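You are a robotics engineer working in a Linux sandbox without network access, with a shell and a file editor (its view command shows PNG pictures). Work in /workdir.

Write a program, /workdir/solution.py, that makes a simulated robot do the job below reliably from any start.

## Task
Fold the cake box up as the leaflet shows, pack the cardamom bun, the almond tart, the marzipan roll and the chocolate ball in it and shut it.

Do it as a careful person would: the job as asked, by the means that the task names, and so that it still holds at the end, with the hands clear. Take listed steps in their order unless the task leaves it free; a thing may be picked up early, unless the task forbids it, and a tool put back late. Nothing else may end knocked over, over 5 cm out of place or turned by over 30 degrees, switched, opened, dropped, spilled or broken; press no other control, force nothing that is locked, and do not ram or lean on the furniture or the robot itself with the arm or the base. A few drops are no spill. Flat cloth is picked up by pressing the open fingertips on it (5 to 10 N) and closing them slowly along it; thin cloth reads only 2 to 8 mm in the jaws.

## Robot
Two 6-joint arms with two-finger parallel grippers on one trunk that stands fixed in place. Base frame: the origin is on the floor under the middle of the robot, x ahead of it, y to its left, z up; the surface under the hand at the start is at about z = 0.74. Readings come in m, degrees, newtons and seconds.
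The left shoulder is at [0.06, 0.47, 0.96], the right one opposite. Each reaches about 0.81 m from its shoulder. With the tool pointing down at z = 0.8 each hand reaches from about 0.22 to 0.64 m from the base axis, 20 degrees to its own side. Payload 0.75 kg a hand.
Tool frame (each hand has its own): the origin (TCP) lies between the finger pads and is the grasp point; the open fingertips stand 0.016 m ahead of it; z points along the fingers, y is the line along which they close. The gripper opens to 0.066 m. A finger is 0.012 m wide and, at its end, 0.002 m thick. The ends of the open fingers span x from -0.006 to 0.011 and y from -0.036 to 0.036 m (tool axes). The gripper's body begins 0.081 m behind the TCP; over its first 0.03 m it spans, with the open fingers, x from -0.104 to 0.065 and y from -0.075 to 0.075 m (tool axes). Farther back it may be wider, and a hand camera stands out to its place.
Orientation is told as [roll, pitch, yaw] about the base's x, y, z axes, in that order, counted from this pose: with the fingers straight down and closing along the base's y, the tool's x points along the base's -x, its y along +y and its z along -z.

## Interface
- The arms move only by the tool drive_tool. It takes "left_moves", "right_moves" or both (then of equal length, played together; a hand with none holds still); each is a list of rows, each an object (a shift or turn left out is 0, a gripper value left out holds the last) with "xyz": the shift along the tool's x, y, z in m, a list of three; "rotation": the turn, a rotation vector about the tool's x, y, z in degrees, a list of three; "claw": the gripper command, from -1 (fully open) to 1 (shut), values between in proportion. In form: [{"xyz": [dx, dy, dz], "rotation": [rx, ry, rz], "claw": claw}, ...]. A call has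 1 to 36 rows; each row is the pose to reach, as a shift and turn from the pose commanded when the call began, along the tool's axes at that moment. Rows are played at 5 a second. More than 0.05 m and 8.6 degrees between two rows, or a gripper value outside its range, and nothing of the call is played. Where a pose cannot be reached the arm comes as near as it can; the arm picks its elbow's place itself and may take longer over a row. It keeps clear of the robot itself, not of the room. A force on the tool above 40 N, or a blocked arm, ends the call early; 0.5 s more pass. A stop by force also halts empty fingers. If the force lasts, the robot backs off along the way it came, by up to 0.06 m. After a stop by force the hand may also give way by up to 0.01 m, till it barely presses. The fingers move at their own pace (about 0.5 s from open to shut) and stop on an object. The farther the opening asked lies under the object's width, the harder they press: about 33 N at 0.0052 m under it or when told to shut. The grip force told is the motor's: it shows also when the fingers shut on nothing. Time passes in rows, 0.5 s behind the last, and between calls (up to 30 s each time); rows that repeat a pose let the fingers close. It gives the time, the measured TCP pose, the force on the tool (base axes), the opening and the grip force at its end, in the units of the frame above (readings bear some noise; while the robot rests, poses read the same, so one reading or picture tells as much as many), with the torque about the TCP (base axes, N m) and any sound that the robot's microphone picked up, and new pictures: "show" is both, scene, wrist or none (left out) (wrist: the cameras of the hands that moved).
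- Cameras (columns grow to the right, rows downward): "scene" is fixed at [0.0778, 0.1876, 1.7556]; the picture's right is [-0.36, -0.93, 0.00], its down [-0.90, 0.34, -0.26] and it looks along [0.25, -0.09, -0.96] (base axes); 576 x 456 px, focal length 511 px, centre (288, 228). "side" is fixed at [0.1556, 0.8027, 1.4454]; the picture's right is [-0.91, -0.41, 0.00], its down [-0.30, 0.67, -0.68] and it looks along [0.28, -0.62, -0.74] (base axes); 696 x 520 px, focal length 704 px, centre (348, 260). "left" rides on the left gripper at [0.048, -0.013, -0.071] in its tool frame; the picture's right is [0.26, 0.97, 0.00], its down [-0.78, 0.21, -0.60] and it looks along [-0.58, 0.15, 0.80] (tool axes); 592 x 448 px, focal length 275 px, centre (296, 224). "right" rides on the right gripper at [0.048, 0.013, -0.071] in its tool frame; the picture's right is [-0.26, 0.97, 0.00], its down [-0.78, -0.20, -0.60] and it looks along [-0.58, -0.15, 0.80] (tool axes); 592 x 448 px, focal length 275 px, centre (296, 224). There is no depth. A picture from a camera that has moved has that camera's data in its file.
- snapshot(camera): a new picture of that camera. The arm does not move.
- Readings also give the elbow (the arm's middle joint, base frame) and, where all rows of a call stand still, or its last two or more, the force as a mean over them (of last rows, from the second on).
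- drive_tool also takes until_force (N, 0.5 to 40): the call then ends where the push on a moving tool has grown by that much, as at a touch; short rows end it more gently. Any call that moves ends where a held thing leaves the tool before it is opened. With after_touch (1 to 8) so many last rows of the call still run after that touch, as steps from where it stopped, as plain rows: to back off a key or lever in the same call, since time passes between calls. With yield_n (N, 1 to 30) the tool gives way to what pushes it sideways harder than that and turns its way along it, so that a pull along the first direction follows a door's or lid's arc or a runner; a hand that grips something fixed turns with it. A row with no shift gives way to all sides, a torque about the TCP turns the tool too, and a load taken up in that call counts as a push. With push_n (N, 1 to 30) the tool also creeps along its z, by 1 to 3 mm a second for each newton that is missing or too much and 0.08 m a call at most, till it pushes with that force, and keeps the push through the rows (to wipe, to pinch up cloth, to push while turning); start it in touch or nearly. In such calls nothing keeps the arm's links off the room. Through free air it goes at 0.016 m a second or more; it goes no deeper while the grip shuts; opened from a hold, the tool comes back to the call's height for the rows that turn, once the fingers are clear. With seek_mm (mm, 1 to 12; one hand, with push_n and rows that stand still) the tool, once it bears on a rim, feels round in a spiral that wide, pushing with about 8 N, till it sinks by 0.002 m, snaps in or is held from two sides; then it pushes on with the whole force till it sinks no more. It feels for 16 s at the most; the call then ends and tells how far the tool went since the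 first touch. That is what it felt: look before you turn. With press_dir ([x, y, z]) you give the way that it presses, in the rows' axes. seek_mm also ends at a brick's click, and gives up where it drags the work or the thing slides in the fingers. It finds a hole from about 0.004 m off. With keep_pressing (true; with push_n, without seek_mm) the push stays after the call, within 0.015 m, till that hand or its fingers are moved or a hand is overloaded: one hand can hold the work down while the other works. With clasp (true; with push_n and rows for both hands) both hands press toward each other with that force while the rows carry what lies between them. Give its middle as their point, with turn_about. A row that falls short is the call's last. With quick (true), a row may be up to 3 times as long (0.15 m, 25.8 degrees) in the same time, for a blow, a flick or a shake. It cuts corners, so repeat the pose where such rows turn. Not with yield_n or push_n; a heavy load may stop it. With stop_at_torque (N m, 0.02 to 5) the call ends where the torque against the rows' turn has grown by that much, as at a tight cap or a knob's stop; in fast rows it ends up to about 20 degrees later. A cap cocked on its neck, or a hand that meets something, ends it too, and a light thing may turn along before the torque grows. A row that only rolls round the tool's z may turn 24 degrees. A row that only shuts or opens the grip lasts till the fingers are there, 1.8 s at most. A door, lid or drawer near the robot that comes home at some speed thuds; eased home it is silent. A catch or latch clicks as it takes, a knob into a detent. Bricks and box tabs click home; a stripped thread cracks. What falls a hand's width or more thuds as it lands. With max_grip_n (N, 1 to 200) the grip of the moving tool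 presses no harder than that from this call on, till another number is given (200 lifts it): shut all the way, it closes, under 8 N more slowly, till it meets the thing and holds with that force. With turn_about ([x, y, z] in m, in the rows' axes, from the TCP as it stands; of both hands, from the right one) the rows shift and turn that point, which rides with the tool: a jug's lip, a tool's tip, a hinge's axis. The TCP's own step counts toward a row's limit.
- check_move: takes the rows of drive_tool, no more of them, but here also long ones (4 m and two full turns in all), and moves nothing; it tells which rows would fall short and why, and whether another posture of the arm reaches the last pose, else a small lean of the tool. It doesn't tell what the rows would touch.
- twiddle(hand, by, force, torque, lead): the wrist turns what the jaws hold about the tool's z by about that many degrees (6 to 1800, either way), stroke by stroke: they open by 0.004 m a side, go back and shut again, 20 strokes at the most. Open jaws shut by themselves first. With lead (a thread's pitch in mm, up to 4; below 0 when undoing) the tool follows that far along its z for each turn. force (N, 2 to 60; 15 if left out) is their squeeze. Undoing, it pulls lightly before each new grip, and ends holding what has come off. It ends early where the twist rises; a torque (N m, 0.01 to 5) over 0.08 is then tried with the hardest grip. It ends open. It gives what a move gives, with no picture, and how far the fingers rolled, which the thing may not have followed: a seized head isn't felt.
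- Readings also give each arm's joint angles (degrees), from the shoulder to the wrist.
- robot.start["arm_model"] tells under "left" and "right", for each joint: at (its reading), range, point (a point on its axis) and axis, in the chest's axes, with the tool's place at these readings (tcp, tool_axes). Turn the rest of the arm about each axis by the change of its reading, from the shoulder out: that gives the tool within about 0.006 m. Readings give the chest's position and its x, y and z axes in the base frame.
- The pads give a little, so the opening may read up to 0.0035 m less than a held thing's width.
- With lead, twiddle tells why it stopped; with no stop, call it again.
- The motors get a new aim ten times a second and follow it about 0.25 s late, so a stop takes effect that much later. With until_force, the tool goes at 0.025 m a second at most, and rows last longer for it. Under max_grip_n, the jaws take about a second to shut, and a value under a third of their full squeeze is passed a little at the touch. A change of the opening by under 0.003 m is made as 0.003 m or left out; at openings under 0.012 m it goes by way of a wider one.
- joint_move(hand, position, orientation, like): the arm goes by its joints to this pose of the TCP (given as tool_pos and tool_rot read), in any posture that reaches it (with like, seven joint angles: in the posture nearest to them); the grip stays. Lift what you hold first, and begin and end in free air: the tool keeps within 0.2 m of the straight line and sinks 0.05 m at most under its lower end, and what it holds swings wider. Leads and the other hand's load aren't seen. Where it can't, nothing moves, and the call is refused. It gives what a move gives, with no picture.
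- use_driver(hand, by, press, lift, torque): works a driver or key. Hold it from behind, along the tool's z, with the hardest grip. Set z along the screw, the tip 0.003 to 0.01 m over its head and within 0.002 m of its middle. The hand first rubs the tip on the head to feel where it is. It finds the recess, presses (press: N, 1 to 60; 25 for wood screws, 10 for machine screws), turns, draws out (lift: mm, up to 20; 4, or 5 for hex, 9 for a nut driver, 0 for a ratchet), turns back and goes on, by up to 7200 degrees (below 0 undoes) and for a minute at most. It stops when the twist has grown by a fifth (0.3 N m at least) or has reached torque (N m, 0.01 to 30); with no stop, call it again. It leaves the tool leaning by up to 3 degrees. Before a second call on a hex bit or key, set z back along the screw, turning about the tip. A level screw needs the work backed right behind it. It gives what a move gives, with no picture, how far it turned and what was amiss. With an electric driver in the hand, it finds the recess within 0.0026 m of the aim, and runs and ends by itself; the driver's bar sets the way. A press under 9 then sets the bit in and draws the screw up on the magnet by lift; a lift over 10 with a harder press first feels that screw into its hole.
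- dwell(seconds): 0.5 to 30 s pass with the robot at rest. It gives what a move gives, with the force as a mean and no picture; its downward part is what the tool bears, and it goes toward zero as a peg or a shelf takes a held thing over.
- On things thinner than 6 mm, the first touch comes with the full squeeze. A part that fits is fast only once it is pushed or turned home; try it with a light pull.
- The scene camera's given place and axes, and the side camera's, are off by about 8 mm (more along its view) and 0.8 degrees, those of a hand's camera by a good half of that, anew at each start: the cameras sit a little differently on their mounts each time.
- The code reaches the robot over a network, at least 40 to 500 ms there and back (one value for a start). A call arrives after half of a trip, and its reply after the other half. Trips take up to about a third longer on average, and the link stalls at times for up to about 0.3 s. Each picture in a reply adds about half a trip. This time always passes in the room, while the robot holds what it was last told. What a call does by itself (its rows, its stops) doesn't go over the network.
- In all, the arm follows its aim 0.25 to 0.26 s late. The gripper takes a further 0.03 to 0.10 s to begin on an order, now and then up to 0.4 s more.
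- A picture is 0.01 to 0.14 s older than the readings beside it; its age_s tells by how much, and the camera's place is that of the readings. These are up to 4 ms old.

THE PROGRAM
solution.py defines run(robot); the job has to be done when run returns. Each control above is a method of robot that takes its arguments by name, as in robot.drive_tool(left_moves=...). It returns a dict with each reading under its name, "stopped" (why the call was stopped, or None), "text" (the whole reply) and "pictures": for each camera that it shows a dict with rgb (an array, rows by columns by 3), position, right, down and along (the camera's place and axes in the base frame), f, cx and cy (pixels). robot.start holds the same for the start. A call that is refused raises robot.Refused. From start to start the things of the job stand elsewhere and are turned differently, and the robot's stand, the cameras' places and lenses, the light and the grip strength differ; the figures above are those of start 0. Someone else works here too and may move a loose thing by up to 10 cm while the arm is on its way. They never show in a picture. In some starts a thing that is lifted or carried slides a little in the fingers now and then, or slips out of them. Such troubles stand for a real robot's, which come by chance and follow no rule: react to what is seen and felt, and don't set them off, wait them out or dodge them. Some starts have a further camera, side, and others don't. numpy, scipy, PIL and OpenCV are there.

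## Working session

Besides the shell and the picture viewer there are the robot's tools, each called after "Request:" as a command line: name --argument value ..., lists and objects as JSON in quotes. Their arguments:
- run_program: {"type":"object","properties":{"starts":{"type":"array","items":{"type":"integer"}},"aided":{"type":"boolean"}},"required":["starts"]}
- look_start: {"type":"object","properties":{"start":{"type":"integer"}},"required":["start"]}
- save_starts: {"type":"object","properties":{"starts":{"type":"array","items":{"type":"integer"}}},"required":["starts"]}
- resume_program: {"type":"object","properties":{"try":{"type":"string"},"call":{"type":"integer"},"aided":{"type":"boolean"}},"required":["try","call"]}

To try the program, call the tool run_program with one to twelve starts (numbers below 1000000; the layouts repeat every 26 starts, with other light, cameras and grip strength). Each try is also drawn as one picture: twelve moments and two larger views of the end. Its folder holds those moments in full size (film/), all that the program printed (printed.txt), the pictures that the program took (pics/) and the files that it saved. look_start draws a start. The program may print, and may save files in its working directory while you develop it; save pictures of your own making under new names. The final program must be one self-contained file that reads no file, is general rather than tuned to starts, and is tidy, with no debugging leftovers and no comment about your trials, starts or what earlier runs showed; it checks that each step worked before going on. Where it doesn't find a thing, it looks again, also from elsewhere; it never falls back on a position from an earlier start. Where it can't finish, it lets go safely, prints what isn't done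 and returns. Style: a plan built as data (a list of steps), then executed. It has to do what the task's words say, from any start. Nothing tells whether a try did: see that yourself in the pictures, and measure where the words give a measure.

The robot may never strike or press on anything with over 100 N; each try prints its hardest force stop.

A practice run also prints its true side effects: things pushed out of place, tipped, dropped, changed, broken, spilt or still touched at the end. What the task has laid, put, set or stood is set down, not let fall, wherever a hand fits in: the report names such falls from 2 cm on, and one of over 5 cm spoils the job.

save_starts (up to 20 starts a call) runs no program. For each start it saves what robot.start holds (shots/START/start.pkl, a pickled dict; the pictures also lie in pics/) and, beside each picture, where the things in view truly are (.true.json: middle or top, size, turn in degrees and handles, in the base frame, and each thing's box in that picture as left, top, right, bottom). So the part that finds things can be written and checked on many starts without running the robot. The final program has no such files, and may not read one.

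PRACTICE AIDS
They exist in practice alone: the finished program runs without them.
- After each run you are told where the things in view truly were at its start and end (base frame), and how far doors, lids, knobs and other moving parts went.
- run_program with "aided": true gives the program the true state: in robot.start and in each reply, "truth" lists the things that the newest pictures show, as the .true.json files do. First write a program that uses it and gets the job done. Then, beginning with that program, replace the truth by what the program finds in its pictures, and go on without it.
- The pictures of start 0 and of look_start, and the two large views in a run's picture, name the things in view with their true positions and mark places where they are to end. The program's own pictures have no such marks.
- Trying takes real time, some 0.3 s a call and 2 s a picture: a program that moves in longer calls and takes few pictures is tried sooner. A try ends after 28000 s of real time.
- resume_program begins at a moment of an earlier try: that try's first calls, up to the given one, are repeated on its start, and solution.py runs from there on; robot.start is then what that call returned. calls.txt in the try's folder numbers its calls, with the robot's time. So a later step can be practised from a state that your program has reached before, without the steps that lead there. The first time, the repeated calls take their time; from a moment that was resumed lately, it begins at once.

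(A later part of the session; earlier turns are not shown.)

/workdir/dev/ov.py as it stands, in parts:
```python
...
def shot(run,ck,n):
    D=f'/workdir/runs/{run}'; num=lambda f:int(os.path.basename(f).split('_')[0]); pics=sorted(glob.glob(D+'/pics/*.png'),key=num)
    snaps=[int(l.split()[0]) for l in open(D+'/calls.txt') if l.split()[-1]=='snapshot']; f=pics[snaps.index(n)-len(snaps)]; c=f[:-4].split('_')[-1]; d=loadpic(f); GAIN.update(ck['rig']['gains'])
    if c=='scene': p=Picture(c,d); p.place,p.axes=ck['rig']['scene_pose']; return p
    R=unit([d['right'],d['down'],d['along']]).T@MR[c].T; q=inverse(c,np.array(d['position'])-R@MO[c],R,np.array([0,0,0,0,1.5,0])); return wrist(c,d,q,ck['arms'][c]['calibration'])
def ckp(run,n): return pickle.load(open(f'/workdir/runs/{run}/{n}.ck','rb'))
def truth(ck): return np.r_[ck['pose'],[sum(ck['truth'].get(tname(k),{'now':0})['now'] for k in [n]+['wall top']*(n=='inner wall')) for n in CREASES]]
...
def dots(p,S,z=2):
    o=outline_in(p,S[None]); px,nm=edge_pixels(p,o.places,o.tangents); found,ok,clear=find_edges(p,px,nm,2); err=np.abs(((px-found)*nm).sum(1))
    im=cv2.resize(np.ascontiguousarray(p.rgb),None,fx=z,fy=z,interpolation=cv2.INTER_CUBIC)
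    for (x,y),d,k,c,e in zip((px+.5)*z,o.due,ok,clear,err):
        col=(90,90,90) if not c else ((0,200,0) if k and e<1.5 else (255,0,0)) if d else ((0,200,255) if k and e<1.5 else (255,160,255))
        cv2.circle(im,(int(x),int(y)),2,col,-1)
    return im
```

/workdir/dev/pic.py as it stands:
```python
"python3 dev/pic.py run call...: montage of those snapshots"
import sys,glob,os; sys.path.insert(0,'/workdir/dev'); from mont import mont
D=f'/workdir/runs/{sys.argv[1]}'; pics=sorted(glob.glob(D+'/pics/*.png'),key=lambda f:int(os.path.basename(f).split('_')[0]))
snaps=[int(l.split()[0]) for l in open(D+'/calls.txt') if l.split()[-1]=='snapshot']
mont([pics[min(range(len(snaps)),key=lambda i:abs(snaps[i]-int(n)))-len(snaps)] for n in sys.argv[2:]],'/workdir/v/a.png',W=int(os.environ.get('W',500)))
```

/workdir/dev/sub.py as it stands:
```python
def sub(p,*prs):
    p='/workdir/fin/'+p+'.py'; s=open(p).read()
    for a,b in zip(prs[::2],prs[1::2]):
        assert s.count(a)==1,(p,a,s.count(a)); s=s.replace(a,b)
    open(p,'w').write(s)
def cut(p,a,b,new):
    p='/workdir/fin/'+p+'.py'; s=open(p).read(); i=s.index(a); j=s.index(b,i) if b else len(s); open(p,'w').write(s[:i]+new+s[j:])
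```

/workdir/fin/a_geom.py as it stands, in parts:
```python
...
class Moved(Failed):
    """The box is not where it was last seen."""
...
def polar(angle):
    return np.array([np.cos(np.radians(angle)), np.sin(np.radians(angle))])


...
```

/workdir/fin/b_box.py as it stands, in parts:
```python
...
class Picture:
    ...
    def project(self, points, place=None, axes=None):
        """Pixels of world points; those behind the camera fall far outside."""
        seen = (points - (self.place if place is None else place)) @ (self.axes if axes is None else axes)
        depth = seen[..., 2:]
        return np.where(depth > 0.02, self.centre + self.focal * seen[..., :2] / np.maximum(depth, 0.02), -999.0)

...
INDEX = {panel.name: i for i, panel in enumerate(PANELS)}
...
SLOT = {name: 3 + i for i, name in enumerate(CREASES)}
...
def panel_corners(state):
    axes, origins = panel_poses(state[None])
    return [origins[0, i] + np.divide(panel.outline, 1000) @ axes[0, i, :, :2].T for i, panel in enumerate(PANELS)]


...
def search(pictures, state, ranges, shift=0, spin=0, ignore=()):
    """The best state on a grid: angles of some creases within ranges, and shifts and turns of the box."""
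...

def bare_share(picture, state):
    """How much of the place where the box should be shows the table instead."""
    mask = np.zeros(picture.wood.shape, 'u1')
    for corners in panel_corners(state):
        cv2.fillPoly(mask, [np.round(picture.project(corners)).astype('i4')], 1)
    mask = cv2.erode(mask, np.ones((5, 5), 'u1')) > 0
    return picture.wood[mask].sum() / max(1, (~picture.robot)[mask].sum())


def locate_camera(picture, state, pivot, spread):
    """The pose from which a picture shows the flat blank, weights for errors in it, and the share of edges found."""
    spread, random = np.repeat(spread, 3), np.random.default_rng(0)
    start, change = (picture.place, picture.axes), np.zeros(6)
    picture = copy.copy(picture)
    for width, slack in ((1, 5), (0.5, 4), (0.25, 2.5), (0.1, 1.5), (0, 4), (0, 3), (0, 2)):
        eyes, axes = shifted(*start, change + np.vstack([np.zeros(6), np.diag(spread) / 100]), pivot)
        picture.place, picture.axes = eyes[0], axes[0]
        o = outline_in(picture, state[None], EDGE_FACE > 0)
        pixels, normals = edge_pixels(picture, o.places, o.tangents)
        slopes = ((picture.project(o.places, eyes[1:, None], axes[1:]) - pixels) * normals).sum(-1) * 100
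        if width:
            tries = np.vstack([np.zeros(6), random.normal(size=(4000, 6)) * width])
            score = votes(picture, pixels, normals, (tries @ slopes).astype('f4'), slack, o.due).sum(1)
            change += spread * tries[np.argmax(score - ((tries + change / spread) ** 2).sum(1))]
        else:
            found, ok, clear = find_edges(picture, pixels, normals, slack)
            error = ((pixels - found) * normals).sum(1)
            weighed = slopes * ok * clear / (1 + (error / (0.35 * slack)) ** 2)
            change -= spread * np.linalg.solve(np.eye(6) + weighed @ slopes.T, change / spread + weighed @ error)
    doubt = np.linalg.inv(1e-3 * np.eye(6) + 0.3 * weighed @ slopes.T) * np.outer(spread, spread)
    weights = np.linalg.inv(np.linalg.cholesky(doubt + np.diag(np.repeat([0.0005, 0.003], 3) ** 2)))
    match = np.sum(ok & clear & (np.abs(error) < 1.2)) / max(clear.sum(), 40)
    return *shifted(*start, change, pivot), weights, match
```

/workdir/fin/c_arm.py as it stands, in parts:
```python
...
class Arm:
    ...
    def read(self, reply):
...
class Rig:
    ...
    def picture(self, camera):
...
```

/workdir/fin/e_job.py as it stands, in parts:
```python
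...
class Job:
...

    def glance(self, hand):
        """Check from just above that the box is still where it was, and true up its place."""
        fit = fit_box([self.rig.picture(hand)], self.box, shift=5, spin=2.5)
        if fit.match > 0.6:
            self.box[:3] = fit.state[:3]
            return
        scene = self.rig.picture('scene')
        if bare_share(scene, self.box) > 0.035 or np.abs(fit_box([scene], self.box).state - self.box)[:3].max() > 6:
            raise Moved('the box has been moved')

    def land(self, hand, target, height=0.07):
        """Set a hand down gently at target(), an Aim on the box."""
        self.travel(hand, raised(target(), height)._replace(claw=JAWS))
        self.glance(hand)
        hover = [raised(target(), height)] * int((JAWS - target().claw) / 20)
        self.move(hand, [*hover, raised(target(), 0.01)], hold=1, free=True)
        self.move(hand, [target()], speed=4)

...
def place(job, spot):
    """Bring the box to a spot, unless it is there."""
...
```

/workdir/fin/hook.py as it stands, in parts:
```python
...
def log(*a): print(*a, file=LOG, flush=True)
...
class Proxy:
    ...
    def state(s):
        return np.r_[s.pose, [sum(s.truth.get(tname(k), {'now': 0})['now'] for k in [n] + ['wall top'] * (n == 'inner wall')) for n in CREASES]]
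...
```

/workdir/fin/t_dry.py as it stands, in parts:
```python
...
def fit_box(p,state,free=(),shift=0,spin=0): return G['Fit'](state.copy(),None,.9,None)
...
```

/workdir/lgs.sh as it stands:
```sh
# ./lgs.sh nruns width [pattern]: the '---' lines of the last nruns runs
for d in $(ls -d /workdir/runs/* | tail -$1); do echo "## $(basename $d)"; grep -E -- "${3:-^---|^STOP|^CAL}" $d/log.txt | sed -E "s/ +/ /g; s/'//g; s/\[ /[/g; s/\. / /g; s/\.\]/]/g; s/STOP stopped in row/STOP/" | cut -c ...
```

View /workdir/v/a.png

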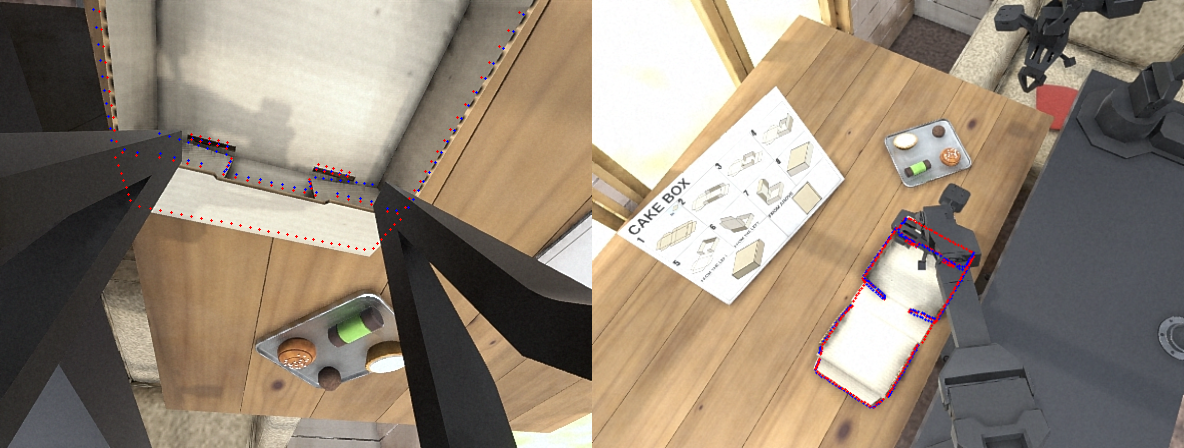

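```bash
cd /workdir; f(){ awk -v a=$2 -v b=$3 '{n=($1=="CAKE"||$1=="TEXT"||$1=="STOP")?$2:($1=="---"?$3:$1)} n+0>=a&&n+0<=b{print}' runs/082_start$1/log.txt | sed -E 's/<run//; s/ +/ /g; s/ff 0 0 0//; s/ \/ [-0-9. ]+F/ F/' | cut -c1-170; }; echo 143; f 143 1474 1494; echo 142; f 142 1600 1657; grep -h -i "bun\|roll" runs/082_start143/printed.txt | head; ls runs/082_start143
```

```text
143
 1475 travel<park l 1366.8 [-62.5 300.2 241.2] e -0.1 1.5 1.2 F 10 -2 1 b 4 w 65.8 0.0
 1477 travel<overlook r 1373.5 [79.8 -269.9 174.1] e 0.3 0.4 -3.0 F -9 -9 -0 b -3 w 64.1 0.0
CAKE 1478 bun right 170 match 0.72 374 -112 0 err -3.5 -5.5 -104.0 local 61 -219 17 tilt 0
 1480 travel<pack r 1379.4 [60.9 -224.0 56.8] e 1.5 0.7 -0.2 F 1 1 4 b 3 w 64.1 0.0
CAKE 1481 bun right 24 match 0.76 374 -112 0 err -3.5 -5.5 -104.0 local 61 -219 17 tilt 0
 1483 pack r 1380.7 [59.3 -222.6 33.4] e 0.0 2.1 -0.6 F 2 4 5 b 1 w 64.1 0.1
 1485 pack r 1382.3 [60.1 -222.7 13.0] e 0.8 2.1 1.0 F -0 -1 4 b -2 w 64.1 0.1
 1487 pack r 1385.4 [59.6 -222.5 12.5] e 0.3 2.2 0.5 F 1 1 3 b -2 w 46.2 2.9
 1489 pack r 1387.0 [57.2 -224.4 79.7] e -2.2 0.3 -2.3 F -1 -3 -10 b -4 w 46.5 3.2
STOP 1491 stopped in row 8 (right hand): the held thing left the tool; the comma
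 1493 pack r 1392.9 [21.3 33.1 85.0] e -1.5 -0.4 0.5 F -6 -18 2 b -3 w 0.0 21.7
--- FAILED 1493 Failed it slipped from the fingers pack<run<<module><_run_code
142
 1600 travel<overlook r 1715.7 [127.7 -322.7 175.7] e -0.9 0.8 -1.4 F -9 -7 -0 b -4 w 66.1 0.0
CAKE 1601 roll right 170 match 0.76 386 -188 115.0 err -0.0 -0.5 114.0 local 75 -298 16 tilt 2
 1605 travel<pack r 1729.0 [72.4 -298.0 57.3] e -1.6 -0.8 0.3 F 3 1 5 b -1 w 39.9 0.0
CAKE 1606 roll right 24 match 0.55 386 -184 115.0 err -0.0 4.5 114.0 local 75 -298 16 tilt 2
 1608 pack r 1730.9 [73.0 -297.1 34.1] e -2.0 -0.4 0.1 F 2 1 5 b -1 w 39.9 0.1
 1610 pack r 1732.7 [73.1 -297.4 10.8] e -1.9 -0.7 -1.2 F -1 -1 5 b -3 w 39.9 0.0
 1612 pack r 1735.5 [72.8 -297.3 9.8] e -2.2 -0.6 -2.2 F -5 -4 2 b -7 w 22.0 3.2
 1614 pack r 1737.3 [74.1 -297.1 79.1] e -0.9 -0.4 -2.9 F -0 -1 -9 b -2 w 22.0 2.1
 1616 pack r 1742.8 [52.6 -13.6 79.9] e 2.2 -0.6 -4.6 F -11 -26 1 b -6 w 22.0 2.5
--- FAILED 1618 Moved the box has been moved glance<pack<run<<module>
 1620 pack r 1748.5 [73.3 -299.0 83.1] e -1.7 -2.3 -1.3 F 12 9 -5 b 2 w 22.0 2.3
 1622 set_down<pack r 1750.5 [71.6 -300.8 28.0] e -3.4 -4.1 1.0 F 1 1 5 b -2 w 22.0 2.5
 1624 set_down<pack r 1752.2 [71.3 -301.2 11.5] e -3.6 -4.5 -0.5 F -7 -5 8 b -3 w 22.0 2.2
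 1626 set_down<pack r 1754.0 [70.9 -301.2 10.0] e -4.0 -4.5 -2.0 F -6 -5 6 b -4 w 40.3 0.0
 1628 set_down<pack r 1756.7 [77.6 -304.8 114.8] e -0.7 -2.1 -1.0 F -0 1 -9 b -2 w 40.3 0.0
 1630 travel<park r 1763.3 [-1.0 -467.7 238.4] e -2.7 -1.7 -1.6 F 9 6 -0 b 3 w 66.1 0.2
 1632 travel<look l 1769.5 [1.6 -18.3 120.8] e 1.6 1.7 -9.2 F 2 -2 5 b 4 w 66.1 0.1
--- survey 1634 t1770 333 114 -5 d 2.3 0.6 0.5 fw90 iw179 bw40 l4 f61 rs90 rfe90 rbe95 rw88 ls90 lfe90 lbe95 lw88 
 1636 travel<park l 1776.6 [-59.6 302.7 244.1] e 0.0 1.2 4.1 F 11 -3 2 b 5 w 66.1 0.1
 1638 travel<overlook r 1783.1 [128.2 -322.1 174.7] e -0.2 1.4 -2.4 F -10 -7 1 b -3 w 66.1 0.0
CAKE 1639 roll right 170 match 0.78 379 -194 115.0 err -1.0 -0.5 114.0 local 69 -304 16 tilt 0
 1643 travel<pack r 1796.3 [66.5 -303.5 56.0] e -1.0 0.3 -1.0 F 2 0 6 b -1 w 39.9 0.1
CAKE 1644 roll right 24 match 0.55 380 -190 115.0 err -0.0 4.5 114.0 local 69 -304 16 tilt 0
 1646 pack r 1798.2 [68.1 -303.4 34.3] e -0.7 -0.4 0.3 F 2 2 6 b -0 w 39.9 0.0
 1648 pack r 1800.1 [66.4 -303.9 13.3] e -2.3 -0.9 1.3 F -2 -3 9 b 0 w 40.3 1.2
 1650 pack r 1803.0 [66.2 -303.3 13.0] e -2.6 -0.3 1.0 F -6 -4 13 b 4 w 24.5 2.7
STOP 1652 stopped in row 5 (right hand): the held thing left the tool; the comma
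 1654 pack r 1806.4 [67.2 -304.2 81.0] e -1.5 -1.2 -1.0 F 4 4 -8 b 1 w 0.0 16.8
 1656 pack r 1811.9 [52.5 -15.3 78.4] e 2.0 -2.3 -6.1 F -11 -26 1 b -7 w 0.0 16.6
--- FAILED 1656 Failed it slipped from the fingers pack<run<<module><_run_code
Could not pack the cardamom bun: the box has been moved.
Not done: pack the cardamom bun; pack the almond tart; pack the marzipan roll; pack the chocolate ball; shut the lid
1004.ck
1038.ck
1068.ck
1109.ck
1146.ck
1161.ck
1199.ck
1235.ck
1250.ck
1265.ck
1320.ck
1355.ck
1382.ck
139.ck
1396.ck
1398.ck
1437.ck
1473.ck
1501.ck
1539.ck
1577.ck
1615.ck
1655.ck
173.ck
207.ck
247.ck
281.ck
319.ck
349.ck
383.ck
425.ck
464.ck
49.ck
500.ck
540.ck
580.ck
618.ck
633.ck
673.ck
707.ck
743.ck
789.ck
825.ck
863.ck
906.ck
91.ck
948.ck
963.ck
calls.txt
film
film.png
log.txt
pics
printed.txt
solution.py
```

```bash
cd /workdir; W=560 python3 dev/pic.py 082_start143 1420 1456 1481 1500; for s in 136 138 142 143; do echo "## $s"; awk '/=== STEP 17/{f=1} f&&/^CAKE.* 24 /{printf "\n%s: ", $3} f&&/ pack<run r| pack<[a-z]* r/&&!/set_down|travel/{printf "%s/%s z%s | ", $(NF-1), $NF, $7}' runs/082_start$s/log.txt | sed 's/\]//g' | cut -c1-150; done
```

```text
## 136

bun: 66.0/0.1 z32.3 | 66.0/0.1 z11.2 | 44.5/8.3 z10.3 | 43.2/4.4 z81.4 | 43.1/4.5 z80.0 | 
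tart: 55.1/0.1 z35.1 | 55.1/0.0 z11.3 | 35.0/1.4 z10.3 | 35.9/3.5 z80.3 | 35.9/3.5 z80.0 | 35.9/4.0 z84.4 | 
tart: 54.9/0.0 z32.3 | 54.9/0.1 z9.8 | 39.2/1.1 z9.2 | 39.2/1.4 z82.9 | 39.0/1.1 z79.9 | 39.0/1.5 z85.8 | 
tart: 55.0/0.1 z33.3 | 55.0/0.0 z10.6 | 34.2/8.5 z8.6 | 34.9/4.5 z81.3 | 34.9/4.3 z77.6 | 34.9/4.7 z84.5 | 
tart: 54.9/0.1 z33.2 | 54.9/0.0 z10.6 | 34.3/0.9 z8.8 | 34.8/4.1 z80.7 | 34.8/4.6 z79.2 | 34.8/4.8 z85.1 | 
tart: 54.8/0.2 z34.0 | 54.8/0.0 z10.5 | 34.0/8.3 z8.9 | 34.9/4.8 z79.7 | 34.9/4.1 z77.8 | 34.9/4.0 z85.2 | 
tart: 54.9/0.1 z32.7 | 54.9/0.0 z10.6 | 34.7/7.5 z9.7 | 35.2/4.1 z81.6 | 35.2/4.0 z77.6 | 35.2/4.2 z85.6 | 
tart: 55.0/0.1 z32.7 | 55.0/0.2 z11.4 | 36.9/2.8 z8.9 | 36.7/2.7 z79.8 | 36.7/2.5 z77.7 | 36.7/2.9 z85.6 | 
## 138

bun: 65.5/0.1 z33.9 | 65.5/0.0 z10.8 | 47.3/7.6 z10.5 | 46.2/3.3 z82.5 | 46.2/2.9 z78.7 | 
tart: 55.2/0.0 z34.2 | 55.2/0.0 z11.9 | 37.0/3.0 z10.8 | 37.0/2.9 z82.4 | 37.0/2.7 z82.3 | 
roll: 
roll: 40.0/0.1 z31.9 | 40.0/0.1 z11.1 | 22.4/2.2 z10.8 | 22.4/2.7 z84.2 | 22.4/1.8 z80.3 | 
ball: 45.1/0.1 z33.9 | 45.1/0.1 z12.0 | 29.4/3.2 z11.7 | 29.4/3.2 z83.7 | 29.4/3.7 z78.8 | 29.4/3.2 z86.4 | 
ball: 44.5/0.2 z33.4 | 44.5/0.0 z11.7 | 31.1/1.9 z10.7 | 31.1/1.3 z83.6 | 31.1/1.8 z77.0 | 
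## 142

bun: 65.8/0.1 z32.3 | 65.8/0.1 z11.3 | 43.0/8.3 z11.2 | 43.4/4.7 z81.1 | 43.4/4.6 z79.9 | 
tart: 55.3/0.1 z32.4 | 55.3/0.0 z12.1 | 34.3/9.8 z10.7 | 35.3/5.2 z77.5 | 35.3/4.6 z82.3 | 
roll: 39.9/0.1 z34.9 | 39.9/0.1 z10.9 | 22.0/2.5 z9.8 | 22.0/1.7 z78.8 | 22.0/2.4 z78.8 | 22.0/2.2 z82.3 | 
roll: 39.9/0.1 z33.3 | 39.9/0.0 z11.4 | 22.0/1.9 z9.4 | 22.0/2.4 z79.4 | 22.0/2.0 z79.3 | 22.0/2.1 z84.0 | 
roll: 39.9/0.1 z34.1 | 39.9/0.0 z10.8 | 22.0/3.2 z9.8 | 22.0/2.1 z79.1 | 22.0/2.5 z79.9 | 22.0/2.3 z83.1 | 
roll: 39.9/0.0 z34.3 | 40.3/1.2 z13.3 | 24.5/2.7 z13.0 | 0.0/16.8 z81.0 | 0.0/16.6 z78.4 | 
roll: 39.9/0.0 z31.6 | 39.9/0.0 z11.2 | 25.9/2.5 z9.5 | 8.8/0.0 z81.3 | 0.0/25.8 z78.8 | 
roll: 39.9/0.1 z32.6 | 39.9/0.0 z11.7 | 25.2/2.2 z9.8 | 7.0/0.0 z81.1 | 0.0/0.3 z78.9 | 
roll: 39.9/0.2 z33.9 | 39.9/0.1 z12.6 | 20.6/10.7 z10.9 | 0.0/8.9 z82.5 | 0.0/8.6 z79.0 | 
## 143

bun: 65.5/0.1 z32.7 | 65.5/0.0 z11.0 | 45.1/11.4 z10.5 | 45.4/4.1 z80.3 | 45.4/4.1 z79.8 | 45.4/3.6 z83.5 | 
bun: 64.4/0.2 z33.2 | 64.4/0.0 z9.4 | 47.9/1.8 z9.1 | 47.9/1.8 z79.9 | 47.9/1.5 z78.0 | 47.9/1.7 z82.9 | 
bun: 64.1/0.1 z33.4 | 64.1/0.1 z13.0 | 46.2/2.9 z12.5 | 46.5/3.2 z79.7 | 0.0/21.7 z85.0 | 
bun: 65.5/0.1 z34.6 | 65.5/0.1 z9.5 | 44.2/8.4 z9.4 | 44.5/3.1 z79.3 | 44.2/3.3 z79.2 | 44.5/3.9 z82.7 | 
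bun: 64.4/0.0 z32.3 | 64.4/0.1 z8.4 | 45.9/2.7 z9.6 | 45.9/2.5 z80.4 | 45.9/2.6 z82.7 | 45.9/2.7 z85.0 | 
bun: 63.8/0.0 z32.8 | 63.8/0.0 z11.4 | 43.7/2.1 z11.5 | 44.2/3.0 z80.0 | 44.2/2.4 z80.8 | 44.2/2.8 z84.4 | 
bun: 64.4/0.0 z33.2 | 64.4/0.1 z10.1 | 45.6/1.2 z11.2 | 45.6/2.9 z79.8 | 45.6/2.8 z83.3 | 0.0/0.1 z85.8 | 
```

View /workdir/v/a.png

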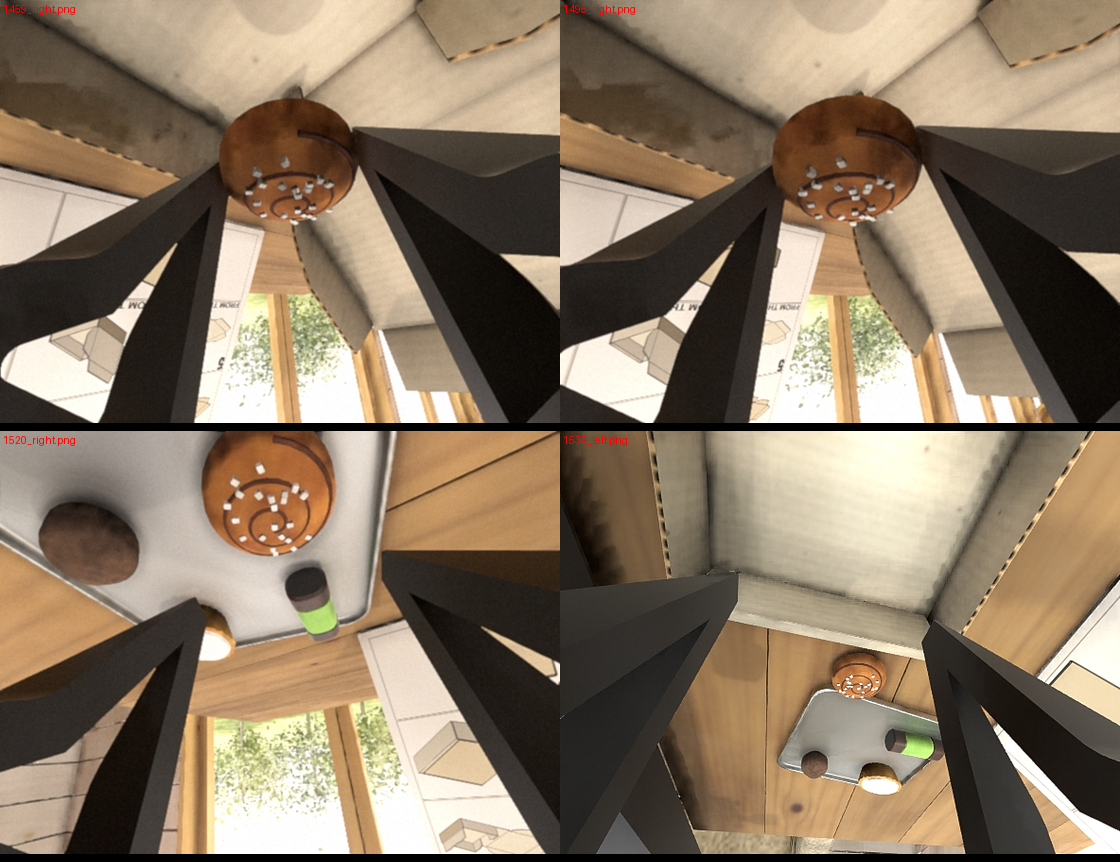

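```bash
cd /workdir; cat > dev/trace.py <<'E'
"python3 dev/trace.py runglob keys...: changes of true angles, with the look at which they were seen"
import sys,glob,re
for d in sorted(glob.glob('/workdir/runs/'+sys.argv[1])):
    last={}; out=[]; step=0
    for l in open(d+'/log.txt'):
        if l.startswith('=== STEP'): step=int(l.split()[2])
        if l.startswith(('--- ','=== end')) and 'FAILED' not in l:
            for k in sys.argv[2:]:
                m=re.search(r' %s(-?\d+)(\([-+]\d+\))?'%k,l); v=int(m[1]) if m else 0
                if last.get(k,0)>30 and abs(v-last[k])>3 and (v<last[k] or last[k]>80): out.append(f'{k}{last[k]}>{v}@{step}:{l.split()[1].split("<")[-1][:8]}/{l.split()[2]}')
                last[k]=v
    print(d[-3:],last,*out)
E
python3 dev/trace.py '082*' rw lw f
```

```text
130 {'rw': 72, 'lw': 87, 'f': 41}
133 {'rw': 88, 'lw': 90, 'f': 54} lw82>91@5:fold_ove/1931
136 {'rw': 88, 'lw': 82, 'f': 55}
138 {'rw': 58, 'lw': 90, 'f': 52} rw72>58@21:end/the f60>52@21:end/the
139 {'rw': 91, 'lw': 39, 'f': 61}
142 {'rw': 88, 'lw': 88, 'f': 61} rw82>89@2:fold_ove/530
143 {'rw': 91, 'lw': 85, 'f': 59}
144 {'rw': 87, 'lw': 83, 'f': 61}
148 {'rw': 90, 'lw': 88, 'f': 60}
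150 {'rw': 88, 'lw': 88, 'f': 62}
151 {'rw': 90, 'lw': 86, 'f': 46} lw82>86@5:fold_ove/1787
154 {'rw': 85, 'lw': 86, 'f': 54}
```

```bash
cd /workdir; for s in 130 138; do echo "## $s"; awk '/=== STEP 2 /{f=1} f&&/^--- |^=== e|SHORT|STOP/{print} /=== STEP 3 /{exit}' runs/082_start$s/log.txt | sed -E "s/ +/ /g; s/rs[0-9]+(\([-+0-9]+\))?//" | cut -c1-200 | tail -14; done; echo; awk '/=== STEP 2 /{f=1} f&&/fold_over/{print} /=== STEP 3 /{exit}' runs/082_start138/log.txt | sed -E 's/ +/ /g' | cut -c1-140 | tail -20
```

```text
## 130
--- unseat<pinch_up 363 t474 311 171 6 d 6.5 -2.2 -0.2  rw2 
--- unseat<pinch_up 401 t525 312 167 8 d 6.4 -1.9 -0.2  rw16 
--- unseat<lever_up 437 t568 307 161 10 d 6.0 -2.1 -0.3  rw30 
--- unseat<lever_up 471 t610 293 156 12 d 7.1 -1.8 -0.4  rw30(+10) 
--- carry<place 486 t631 353 149 8 d 5.3 -2.4 -0.1  rw30(+10) 
--- unseat<lever_up 524 t677 340 146 11 d 6.5 -2.2 -0.5  rw37(+11) 
STOP 547 stopped in row 3 (left hand): the force on the tool passed its limit a
--- unseat<lever_up 558 t718 325 141 13 d 9.4 -1.2 -1.4  rw73(+12) 
=== end None 558 t718 325 141 13 d 9.4 -1.2 -1.4  rw73(+12) 
## 138
--- unseat<lever_up 461 t485 329 168 10 d 1.9 2.0 0.2  rw37 
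STOP 484 stopped in row 3 (left hand): the force on the tool passed its limit a
--- unseat<lever_up 495 t518 315 165 13 d 2.8 1.2 -0.4  rw38(+6) 
STOP 516 stopped in row 3 (left hand): the force on the tool passed its limit a
STOP 518 stopped in row 3 (left hand): the force on the tool passed its limit a
STOP 522 stopped in row 2 (left hand): the force on the tool passed its limit a
--- unseat<lever_up 529 t553 310 161 15 d 1.6 1.6 0.1  rw72 
SHORT left hand would fall short: row 3 (row 3: the arm would meet the robot's body; short by 0.004 m and 0.0 degrees; no clear posture reaches the last pose from here; it does with the tool turned by
--- FAILED 555 Unreachable the left hand would fall short play<fold_over<bend<run<run
SHORT left hand would fall short: row 4, 5, 6, 7, 8, 9, 10 (row 4: the arm would meet the robot's body; short by 0.006 m and 0.0 degrees; another posture of the arm reaches the last pose)
--- FAILED 556 Unreachable the left hand would fall short play<<genexpr><ease<let_go<run
STOP 558 stopped in row 2 (left hand): the force on the tool passed its limit a
--- survey<run 564 t584 299 151 20 d 1.7 1.3 0.2  rw72(+11) 
=== end None 564 t584 299 151 20 d 1.7 1.3 0.2  rw72(+11) 

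 542 fold_over<bend l 564.7 [43.5 200.4 3.1] e -1.0 0.4 -0.4 / -0.2 0.2 0.0 ff 0 0 -9 F 6 -3 7 b 16 w 65.5 0.2
 544 fold_over<bend l 566.1 [42.9 200.5 3.3] e -1.7 1.0 -0.7 / -0.3 0.5 0.8 ff 0 0 -10 F 6 -3 5 b 13 w 65.2 0.0
 546 fold_over<bend l 567.5 [42.9 200.3 3.7] e -1.7 1.1 -0.7 / -0.7 0.6 1.1 ff 0 0 -12 F 7 -2 4 b 12 w 65.0 0.0
 548 fold_over<bend l 568.8 [41.8 200.8 3.5] e -3.2 1.7 -2.0 / -0.7 1.4 1.4 ff 0 0 -15 F 8 1 18 b 10 w 63.3 0.2
 550 fold_over<bend l 570.2 [41.3 200.2 4.1] e -3.7 1.0 -2.4 / -0.9 2.1 1.3 ff 0 0 -18 F 13 -0 23 b 16 w 62.2 0.1
 552 fold_over<bend l 572.3 [41.1 199.9 4.2] e -4.3 0.6 -2.2 / -1.2 1.7 0.9 ff 0 0 -19 F 9 0 30 b 21 w 50.7 0.1
 554 fold_over<bend l 574.3 [41.2 200.2 3.9] e -4.1 0.5 -2.2 / -0.8 1.9 0.5 ff 0 0 -18 F 7 4 30 b 18 w 40.3 0.0
--- FAILED 555 Unreachable the left hand would fall short play<fold_over<bend<run<run
```

```bash
cd /workdir; awk '/=== STEP 5 /{f=1} f{print} /=== STEP 6 /{exit}' runs/082_start139/log.txt | sed -E 's/ +/ /g' | cut -c1-170 | grep -n "" | awk -F: '{a[NR]=$0} /FAILED/&&!k{k=NR} END{for(i=k-28;i<=k+1;i++)print a[i]}'; grep -h -A1 "^SHORT" runs/082_*/log.txt | grep -v "^--$" | sed -E 's/ +/ /g' | cut -c1-260 | head -30
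```

```text
75: FIT 1145 ['l'] 5 match 0.79 -0.2 0.4 -0.1 cpu 0.0
76:GLANCE l 1145 t1177 413 205 -7 d -0.4 0.6 0.3 f61 rs71 rw90 ls71 lw16 
77: 1147 land<seat l 1178.9 [-75.8 201.4 11.6] e 0.4 1.6 -1.5 / 0.1 -0.2 -0.4 ff 0 0 0 F 2 -2 7 b -2 w 65.9 0.1
78: 1149 land<seat l 1180.5 [-76.3 201.5 2.5] e 0.1 1.7 -0.6 / 0.1 -0.2 -0.3 ff 0 0 0 F 0 -1 11 b 1 w 65.5 0.2
79: 1151 build<seat l 1182.1 [-76.4 201.5 2.3] e -0.1 1.7 -0.8 / -0.0 -0.2 -0.3 ff 0 0 -14 F 5 1 15 b 8 w 65.9 0.0
80: 1153 build<seat l 1183.5 [-76.4 201.5 2.3] e -0.1 1.7 -0.8 / -0.1 -0.1 -0.2 ff 0 0 -20 F 5 1 18 b 13 w 65.9 0.3
81: 1155 build<seat l 1184.8 [-76.5 201.5 2.3] e -0.2 1.7 -0.8 / -0.1 -0.1 -0.2 ff 0 0 -25 F 11 -0 24 b 24 w 65.9 0.2
82: 1157 build<seat l 1186.3 [-76.5 201.5 2.3] e -0.2 1.7 -0.8 / -0.1 -0.1 -0.2 ff 0 0 -23 F 2 1 22 b 15 w 65.9 0.1
83: 1159 build<seat l 1187.7 [-76.5 201.6 2.3] e -0.2 1.7 -0.8 / -0.1 -0.1 -0.1 ff 0 0 -25 F 11 -0 25 b 24 w 65.9 0.3
84: 1161 lever_up<bend l 1190.6 [-78.8 201.4 2.6] e -2.2 1.5 -0.1 / 0.1 0.7 -0.3 ff 0 0 -23 F -4 2 24 b 17 w 53.4 8.0
85: 1163 lever_up<bend l 1192.2 [-78.7 201.4 2.7] e -2.3 1.5 -0.4 / -0.0 0.3 -0.2 ff 0 0 -24 F -12 3 26 b 14 w 52.6 5.7
86: 1165 lever_up<bend l 1194.3 [-78.5 201.3 2.6] e -2.2 1.4 -0.8 / -0.3 0.3 -0.1 ff 0 0 -26 F -16 2 33 b 18 w 51.7 6.0
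87: 1167 lever_up<bend l 1196.5 [-78.3 201.3 3.1] e -2.0 1.4 -0.8 / -0.2 -0.1 -0.1 ff 0 0 -23 F -20 2 33 b 16 w 50.5 4.9
88: 1169 lever_up<bend l 1198.6 [-77.9 201.3 3.1] e -1.6 1.4 -0.9 / -0.0 0.0 -0.2 ff 0 0 -18 F -24 3 30 b 11 w 49.2 3.6
89: 1171 lever_up<bend l 1200.3 [-76.7 200.8 3.6] e -0.5 0.9 -0.9 / -0.2 -0.5 -0.0 ff 0 0 -14 F -23 2 25 b 7 w 47.7 5.2
90: 1173 lever_up<bend l 1202.4 [-75.2 200.3 4.1] e 1.1 0.4 -0.6 / -0.2 -0.4 -0.2 ff 0 0 -13 F -16 1 26 b 12 w 46.0 5.3
91: 1175 lever_up<bend l 1204.6 [-74.9 200.3 4.1] e 1.2 0.4 -0.4 / -0.2 -0.4 -0.2 ff 0 0 -14 F -16 2 26 b 13 w 46.0 5.4
92:STOP 1177 stopped in row 2 (left hand): the force on the tool passed its limit a
93: 1177 unseat<lever_up l 1205.9 [-91.6 200.1 20.8] e 0.0 0.0 0.0 / 0.0 0.0 0.0 ff 0 0 0 F 2 -0 3 b 2 w 48.3 0.1
94: 1179 <genexpr><ease l 1208.1 [-93.6 200.9 98.7] e -2.0 0.7 -2.1 / 0.2 0.7 0.0 ff 0 0 0 F -3 -0 -8 b -6 w 49.0 0.3
95: 1182 travel<look l 1211.2 [-2.7 202.4 115.5] e -1.4 2.4 -4.5 / 0.4 0.7 0.3 ff 0 0 0 F 1 0 -7 b 1 w 65.9 0.0
96: FIT 1184 ['l', 'l', 's'] 10 match 0.04 1.3 9.0 -1.6 cpu 0.1
97: FIT 1184 ['l', 'l', 's'] 30 match 0.00 12.8 -35.5 11.5 cpu 0.1
98: 1186 travel<park l 1218.0 [-139.8 199.3 241.7] e -0.9 0.8 1.7 / -0.0 -0.6 0.0 ff 0 0 0 F 12 -1 3 b 6 w 65.9 0.1
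99: 1189 travel<find l 1222.1 [-92.1 -16.9 276.1] e -0.6 0.3 -3.9 / 0.9 0.5 0.7 ff 0 0 0 F -13 9 -7 b -7 w 65.9 0.0
100: 1192 travel<find l 1226.3 [-73.2 -167.2 274.9] e -0.5 -1.2 -5.1 / 0.8 0.2 0.0 ff 0 0 0 F -19 21 -14 b -13 w 65.7 0.1
101:TEXT 1195 ['the left forearm leant on something, up to 4 N']
102: 1195 travel<find l 1231.2 [-104.8 82.2 281.3] e -0.8 0.2 1.3 / -0.4 -0.6 -0.3 ff 0 0 0 F 13 -6 5 b 5 w 65.9 0.1
103:--- FAILED 1196 Failed the box is nowhere to be seen find<look<unseat<lever_up<bend
104: 1198 travel<look l 1237.6 [0.1 -17.7 127.7] e 0.1 2.3 -2.3 / 0.5 0.3 -0.1 ff 0 0 0 F -13 8 1 b -4 w 65.9 0.1
SHORT left hand would fall short: row 3 (row 3: the arm would meet the robot's body; short by 0.004 m and 0.0 degrees; no clear posture reaches the last pose from here; it does with the tool turned by [-5.0, 14.0, 0.0] degrees about the base axes)
--- FAILED 555 Unreachable the left hand would fall short play<fold_over<bend<run<run
SHORT left hand would fall short: row 4, 5, 6, 7, 8, 9, 10 (row 4: the arm would meet the robot's body; short by 0.006 m and 0.0 degrees; another posture of the arm reaches the last pose)
--- FAILED 556 Unreachable the left hand would fall short play<<genexpr><ease<let_go<run
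SHORT left hand would fall short: row 3 (row 3: the arm would meet the robot's body; short by 0.003 m and 4.0 degrees; no clear posture reaches the last pose from here; it does with the tool turned by [-5.0, 14.0, 0.0] degrees about the base axes)
--- FAILED 825 Unreachable the left hand would fall short play<lever_up<bend<run<run
SHORT left hand would fall short: row 1, 2, 3, 4, 5, 6 (row 1: the arm would meet the robot's body; short by 0.004 m and 0.0 degrees; no clear posture reaches the last pose from here; it does with the tool turned by [-6.0, 14.0, 0.0] degrees about the base axe
--- FAILED 660 Unreachable the left hand would fall short play<fold_over<bend<run<run
SHORT left hand would fall short: row 4, 5, 6, 7, 8, 9, 10 (row 4: the arm would meet the robot's body; short by 0.008 m and 0.0 degrees; another posture of the arm reaches the last pose)
--- FAILED 661 Unreachable the left hand would fall short play<<genexpr><ease<let_go<run
SHORT right hand would fall short: row 1, 2 (row 1: the arm would meet the robot's body; short by 0.012 m and 1.0 degrees; no clear posture reaches the last pose from here; it does with the tool turned by [12.0, 9.0, -1.0] degrees about the base axes)
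--- FAILED 2064 Unreachable the right hand would fall short play<build<clinch<roll_front<lock_front
SHORT left hand would fall short: row 2, 3 (row 2: the arm can't take that pose from this posture; short by 0.006 m and 2.0 degrees; another posture of the arm reaches the last pose)
--- FAILED 1249 Unreachable the left hand would fall short play<unseat<pinch_up<bend<run
SHORT left hand would fall short: row 1, 2, 3 (row 1: the arm would meet the robot's body; short by 0.006 m and 0.0 degrees; no clear posture reaches the last pose from here; it does with the tool turned by [-6.0, 14.0, 1.0] degrees about the base axes)
--- FAILED 1283 Unreachable the left hand would fall short play<lever_up<bend<run<run
```

```bash
cd /workdir; cat > dev/ov3.py <<'E'
"python3 dev/ov3.py run ck: last three pictures before a checkpoint, estimate (top) and estimate with true angles (bottom)"
import sys; B=sys.argv[1:]; sys.argv=sys.argv[:1]; exec(open('/workdir/dev/ov.py').read())
ck=ckp(B[0],B[1]); S=ck['job']['box']; T=np.r_[S[:3],truth(ck)[3:]]
snaps=[int(l.split()[0]) for l in open(f'/workdir/runs/{B[0]}/calls.txt') if l.split()[-1]=='snapshot']; ns=[n for n in snaps if n<=int(B[1])][-3:]
P_=[shot(B[0],ck,n) for n in ns]
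rows=[np.hstack([cv2.resize(dots(p,s,2),(640,484),interpolation=cv2.INTER_AREA) for p in P_]) for s in (S,T)]
cv2.imwrite('/workdir/v/a.png',np.vstack(rows)[...,::-1])
E
python3 dev/ov3.py 082_start130 558; grep -h -B3 "^--- FAILED.*fall short" runs/082_start1{44,48,50}/log.txt | grep FAILED | cut -c1-120; for s in 144 148 150; do awk '/^=== STEP/{st=$3} /^--- /&&!/FAILED/{p=$5" "$6" "$7} /FAILED.*fall short/{print FILENAME, st, p, $3}' runs/082_start$s/log.txt; done
```

```text
--- FAILED 825 Unreachable the left hand would fall short play<lever_up<bend<run<run
--- FAILED 660 Unreachable the left hand would fall short play<fold_over<bend<run<run
--- FAILED 661 Unreachable the left hand would fall short play<<genexpr><ease<let_go<run
--- FAILED 2064 Unreachable the right hand would fall short play<build<clinch<roll_front<lock_front
--- FAILED 1249 Unreachable the left hand would fall short play<unseat<pinch_up<bend<run
--- FAILED 1283 Unreachable the left hand would fall short play<lever_up<bend<run<run
runs/082_start144/log.txt 2 302 133 20 825
runs/082_start148/log.txt 2 313 136 19 660
runs/082_start148/log.txt 2 313 136 19 661
runs/082_start148/log.txt 14 331 113 -5 2064
runs/082_start150/log.txt 2 322 178 14 1249
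runs/082_start150/log.txt 2 315 174 16 1283
```

View /workdir/v/a.png

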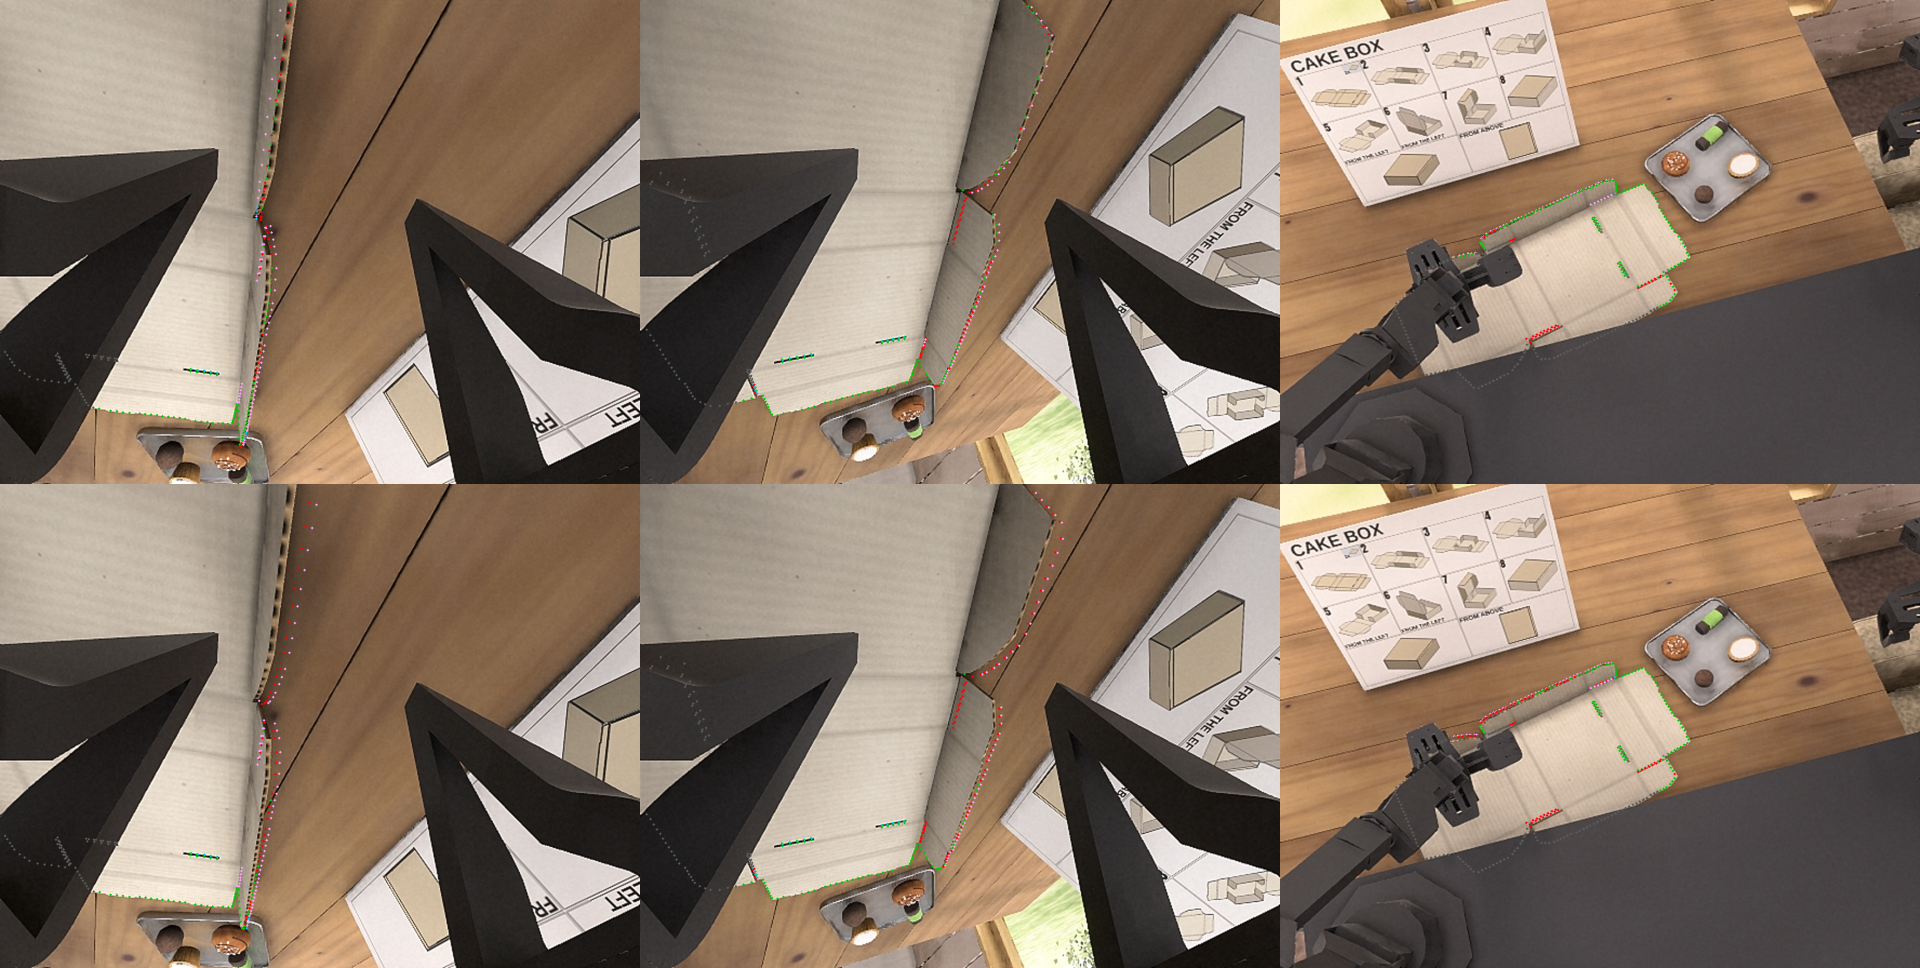

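```bash
cd /workdir; cp -r fin fin_082; cat > /tmp/e1.py <<'E'
exec(open('/workdir/dev/sub.py').read())
cut('b_box','def bare_share','def locate_camera','''def bare_share(picture, state):
    """How much of the place where the box should be shows the table instead, leaving out where cakes may be."""
    mask = np.zeros(picture.wood.shape, 'u1')
    outlines = [np.round(picture.project(corners)).astype('i4') for corners in panel_corners(state)]
    for outline in outlines:
        cv2.fillPoly(mask, [outline], 1)
    if state[SLOT['front wall']] > 80:
        walls = np.vstack([outlines[INDEX[name]] for name in ('left side', 'right side')])
        cv2.fillConvexPoly(mask, cv2.convexHull(walls), 0)
    mask = cv2.erode(mask, np.ones((5, 5), 'u1')) > 0
    return picture.wood[mask].sum() / max(1000, (~picture.robot)[mask].sum())


''')
cut('e_job','    def glance','    def land','''    def make_sure(self):
        """Check with the scene camera that the box is still where it was."""
        scene = self.rig.picture('scene')
        near, wide = (fit_box([scene], self.box, (), *span) for span in ((5, 2.5), (30, 14)))
        best = wide if wide.match > near.match + 0.1 else near
        if bare_share(scene, self.box) > 0.05 or np.abs(best.state - self.box)[:3].max() > 7:
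            raise Moved('the box has been moved')

    def glance(self, hand):
        """Check from just above that the box is still where it was, and true up its place."""
        fit = fit_box([self.rig.picture(hand)], self.box, shift=5, spin=2.5)
        if fit.match > 0.6:
            self.box[:3] = fit.state[:3]
        else:
            self.make_sure()

''')
E
python3 /tmp/e1.py; cat fin/t_data.py | head -12; cat > dev/t_moved.py <<'E'
exec(open('/workdir/dev/ov.py').read())
import re
def test(p,S):
    near,wide=(fit_box([p],S.copy(),(),*s) for s in ((5,2.5),(30,14))); best=wide if wide.match>near.match+.1 else near
    return bare_share(p,S),np.abs(best.state-S)[:3].max(),near.match,wide.match
rng=np.random.default_rng(0)
for s in (136,138,142,143):
    run=f'082_start{s}'; cks=sorted(int(os.path.basename(f)[:-3]) for f in glob.glob(f'/workdir/runs/{run}/*.ck'))
    ns=[int(m) for m in re.findall(r'FAILED (\d+) Moved',open(f'/workdir/runs/{run}/log.txt').read())][:4]
    for n in ns:
        ck=ckp(run,max(c for c in cks if c<n)); p=shot(run,ck,n); S=ck['job']['box']; o=[]
        for d in (12,20,40,70,100):
            k=0
            for a in range(0,360,60):
                b,off,*_=test(p,S+np.r_[d*polar(a),np.zeros(len(S)-2)]); k+=b>.05 or off>7
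            o.append(int(k))
        print(s,n,p.camera,np.round(test(p,S),3),o)
E
time python3 dev/t_moved.py
```

```text
"dataset: for each checkpoint the last wrist picture, the scene picture and the truth"
import sys,glob,os,json,pickle,re
sys.path.insert(0,'/workdir/fin')
exec(open('/workdir/fin/a_geom.py').read()+open('/workdir/fin/b_box.py').read()+open('/workdir/fin/c_arm.py').read()+open('/workdir/fin/d_find.py').read())
from PIL import Image
MO={'left':np.array([48.15,-12.66,-70.75])/1000,'right':np.array([48.15,12.66,-70.75])/1000}
MR={h:Rotation.from_matrix(np.array([[0.256*s,0.9667,0],[-0.7755,0.2054*s,-0.597],[-0.5771,0.1528*s,0.8023]]).T).as_matrix() for h,s in (('left',1),('right',-1))}
def loadpic(f):
    d=json.load(open(f[:-4]+'.json')); d['rgb']=np.array(Image.open(f).convert('RGB')); return d
_P=Picture
GAIN={}
def Picture(c,d,q=None):
136 2243 scene [0.002 1.613 0.455 0.437] [6, 6, 6, 5, 5]
136 2281 scene [0.002 1.571 0.441 0.485] [6, 6, 6, 5, 5]
136 2319 scene [1.000e-03 1.108e+00 4.660e-01 4.980e-01] [6, 6, 6, 5, 5]
136 2357 scene [1.000e-03 1.502e+00 5.060e-01 5.080e-01] [6, 6, 6, 5, 5]
138 1658 scene [0.002 0.534 0.749 0.749] [6, 6, 6, 6, 6]
138 1714 scene [1.000e-03 2.088e+00 7.270e-01 7.220e-01] [6, 6, 6, 6, 6]
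138 1724 scene [0.003 0.743 0.695 0.693] [6, 6, 6, 6, 6]
138 1734 scene [0.003 0.556 0.699 0.694] [6, 6, 6, 6, 6]
142 1542 scene [0.    0.997 0.684 0.684] [6, 6, 6, 6, 6]
142 1580 scene [0.    0.456 0.675 0.675] [6, 6, 6, 6, 6]
142 1618 scene [0.001 0.533 0.688 0.688] [6, 6, 6, 6, 6]
143 1421 scene [0.001 0.797 0.813 0.813] [6, 6, 6, 6, 6]
143 1457 scene [0.002 1.22  0.833 0.833] [6, 6, 6, 6, 6]
143 1523 scene [0.002 1.157 0.846 0.846] [6, 6, 6, 6, 6]
143 1561 scene [0.002 1.25  0.847 0.847] [6, 6, 6, 6, 6]
real	0m25.247s
user	0m49.590s
sys	0m0.175s
```

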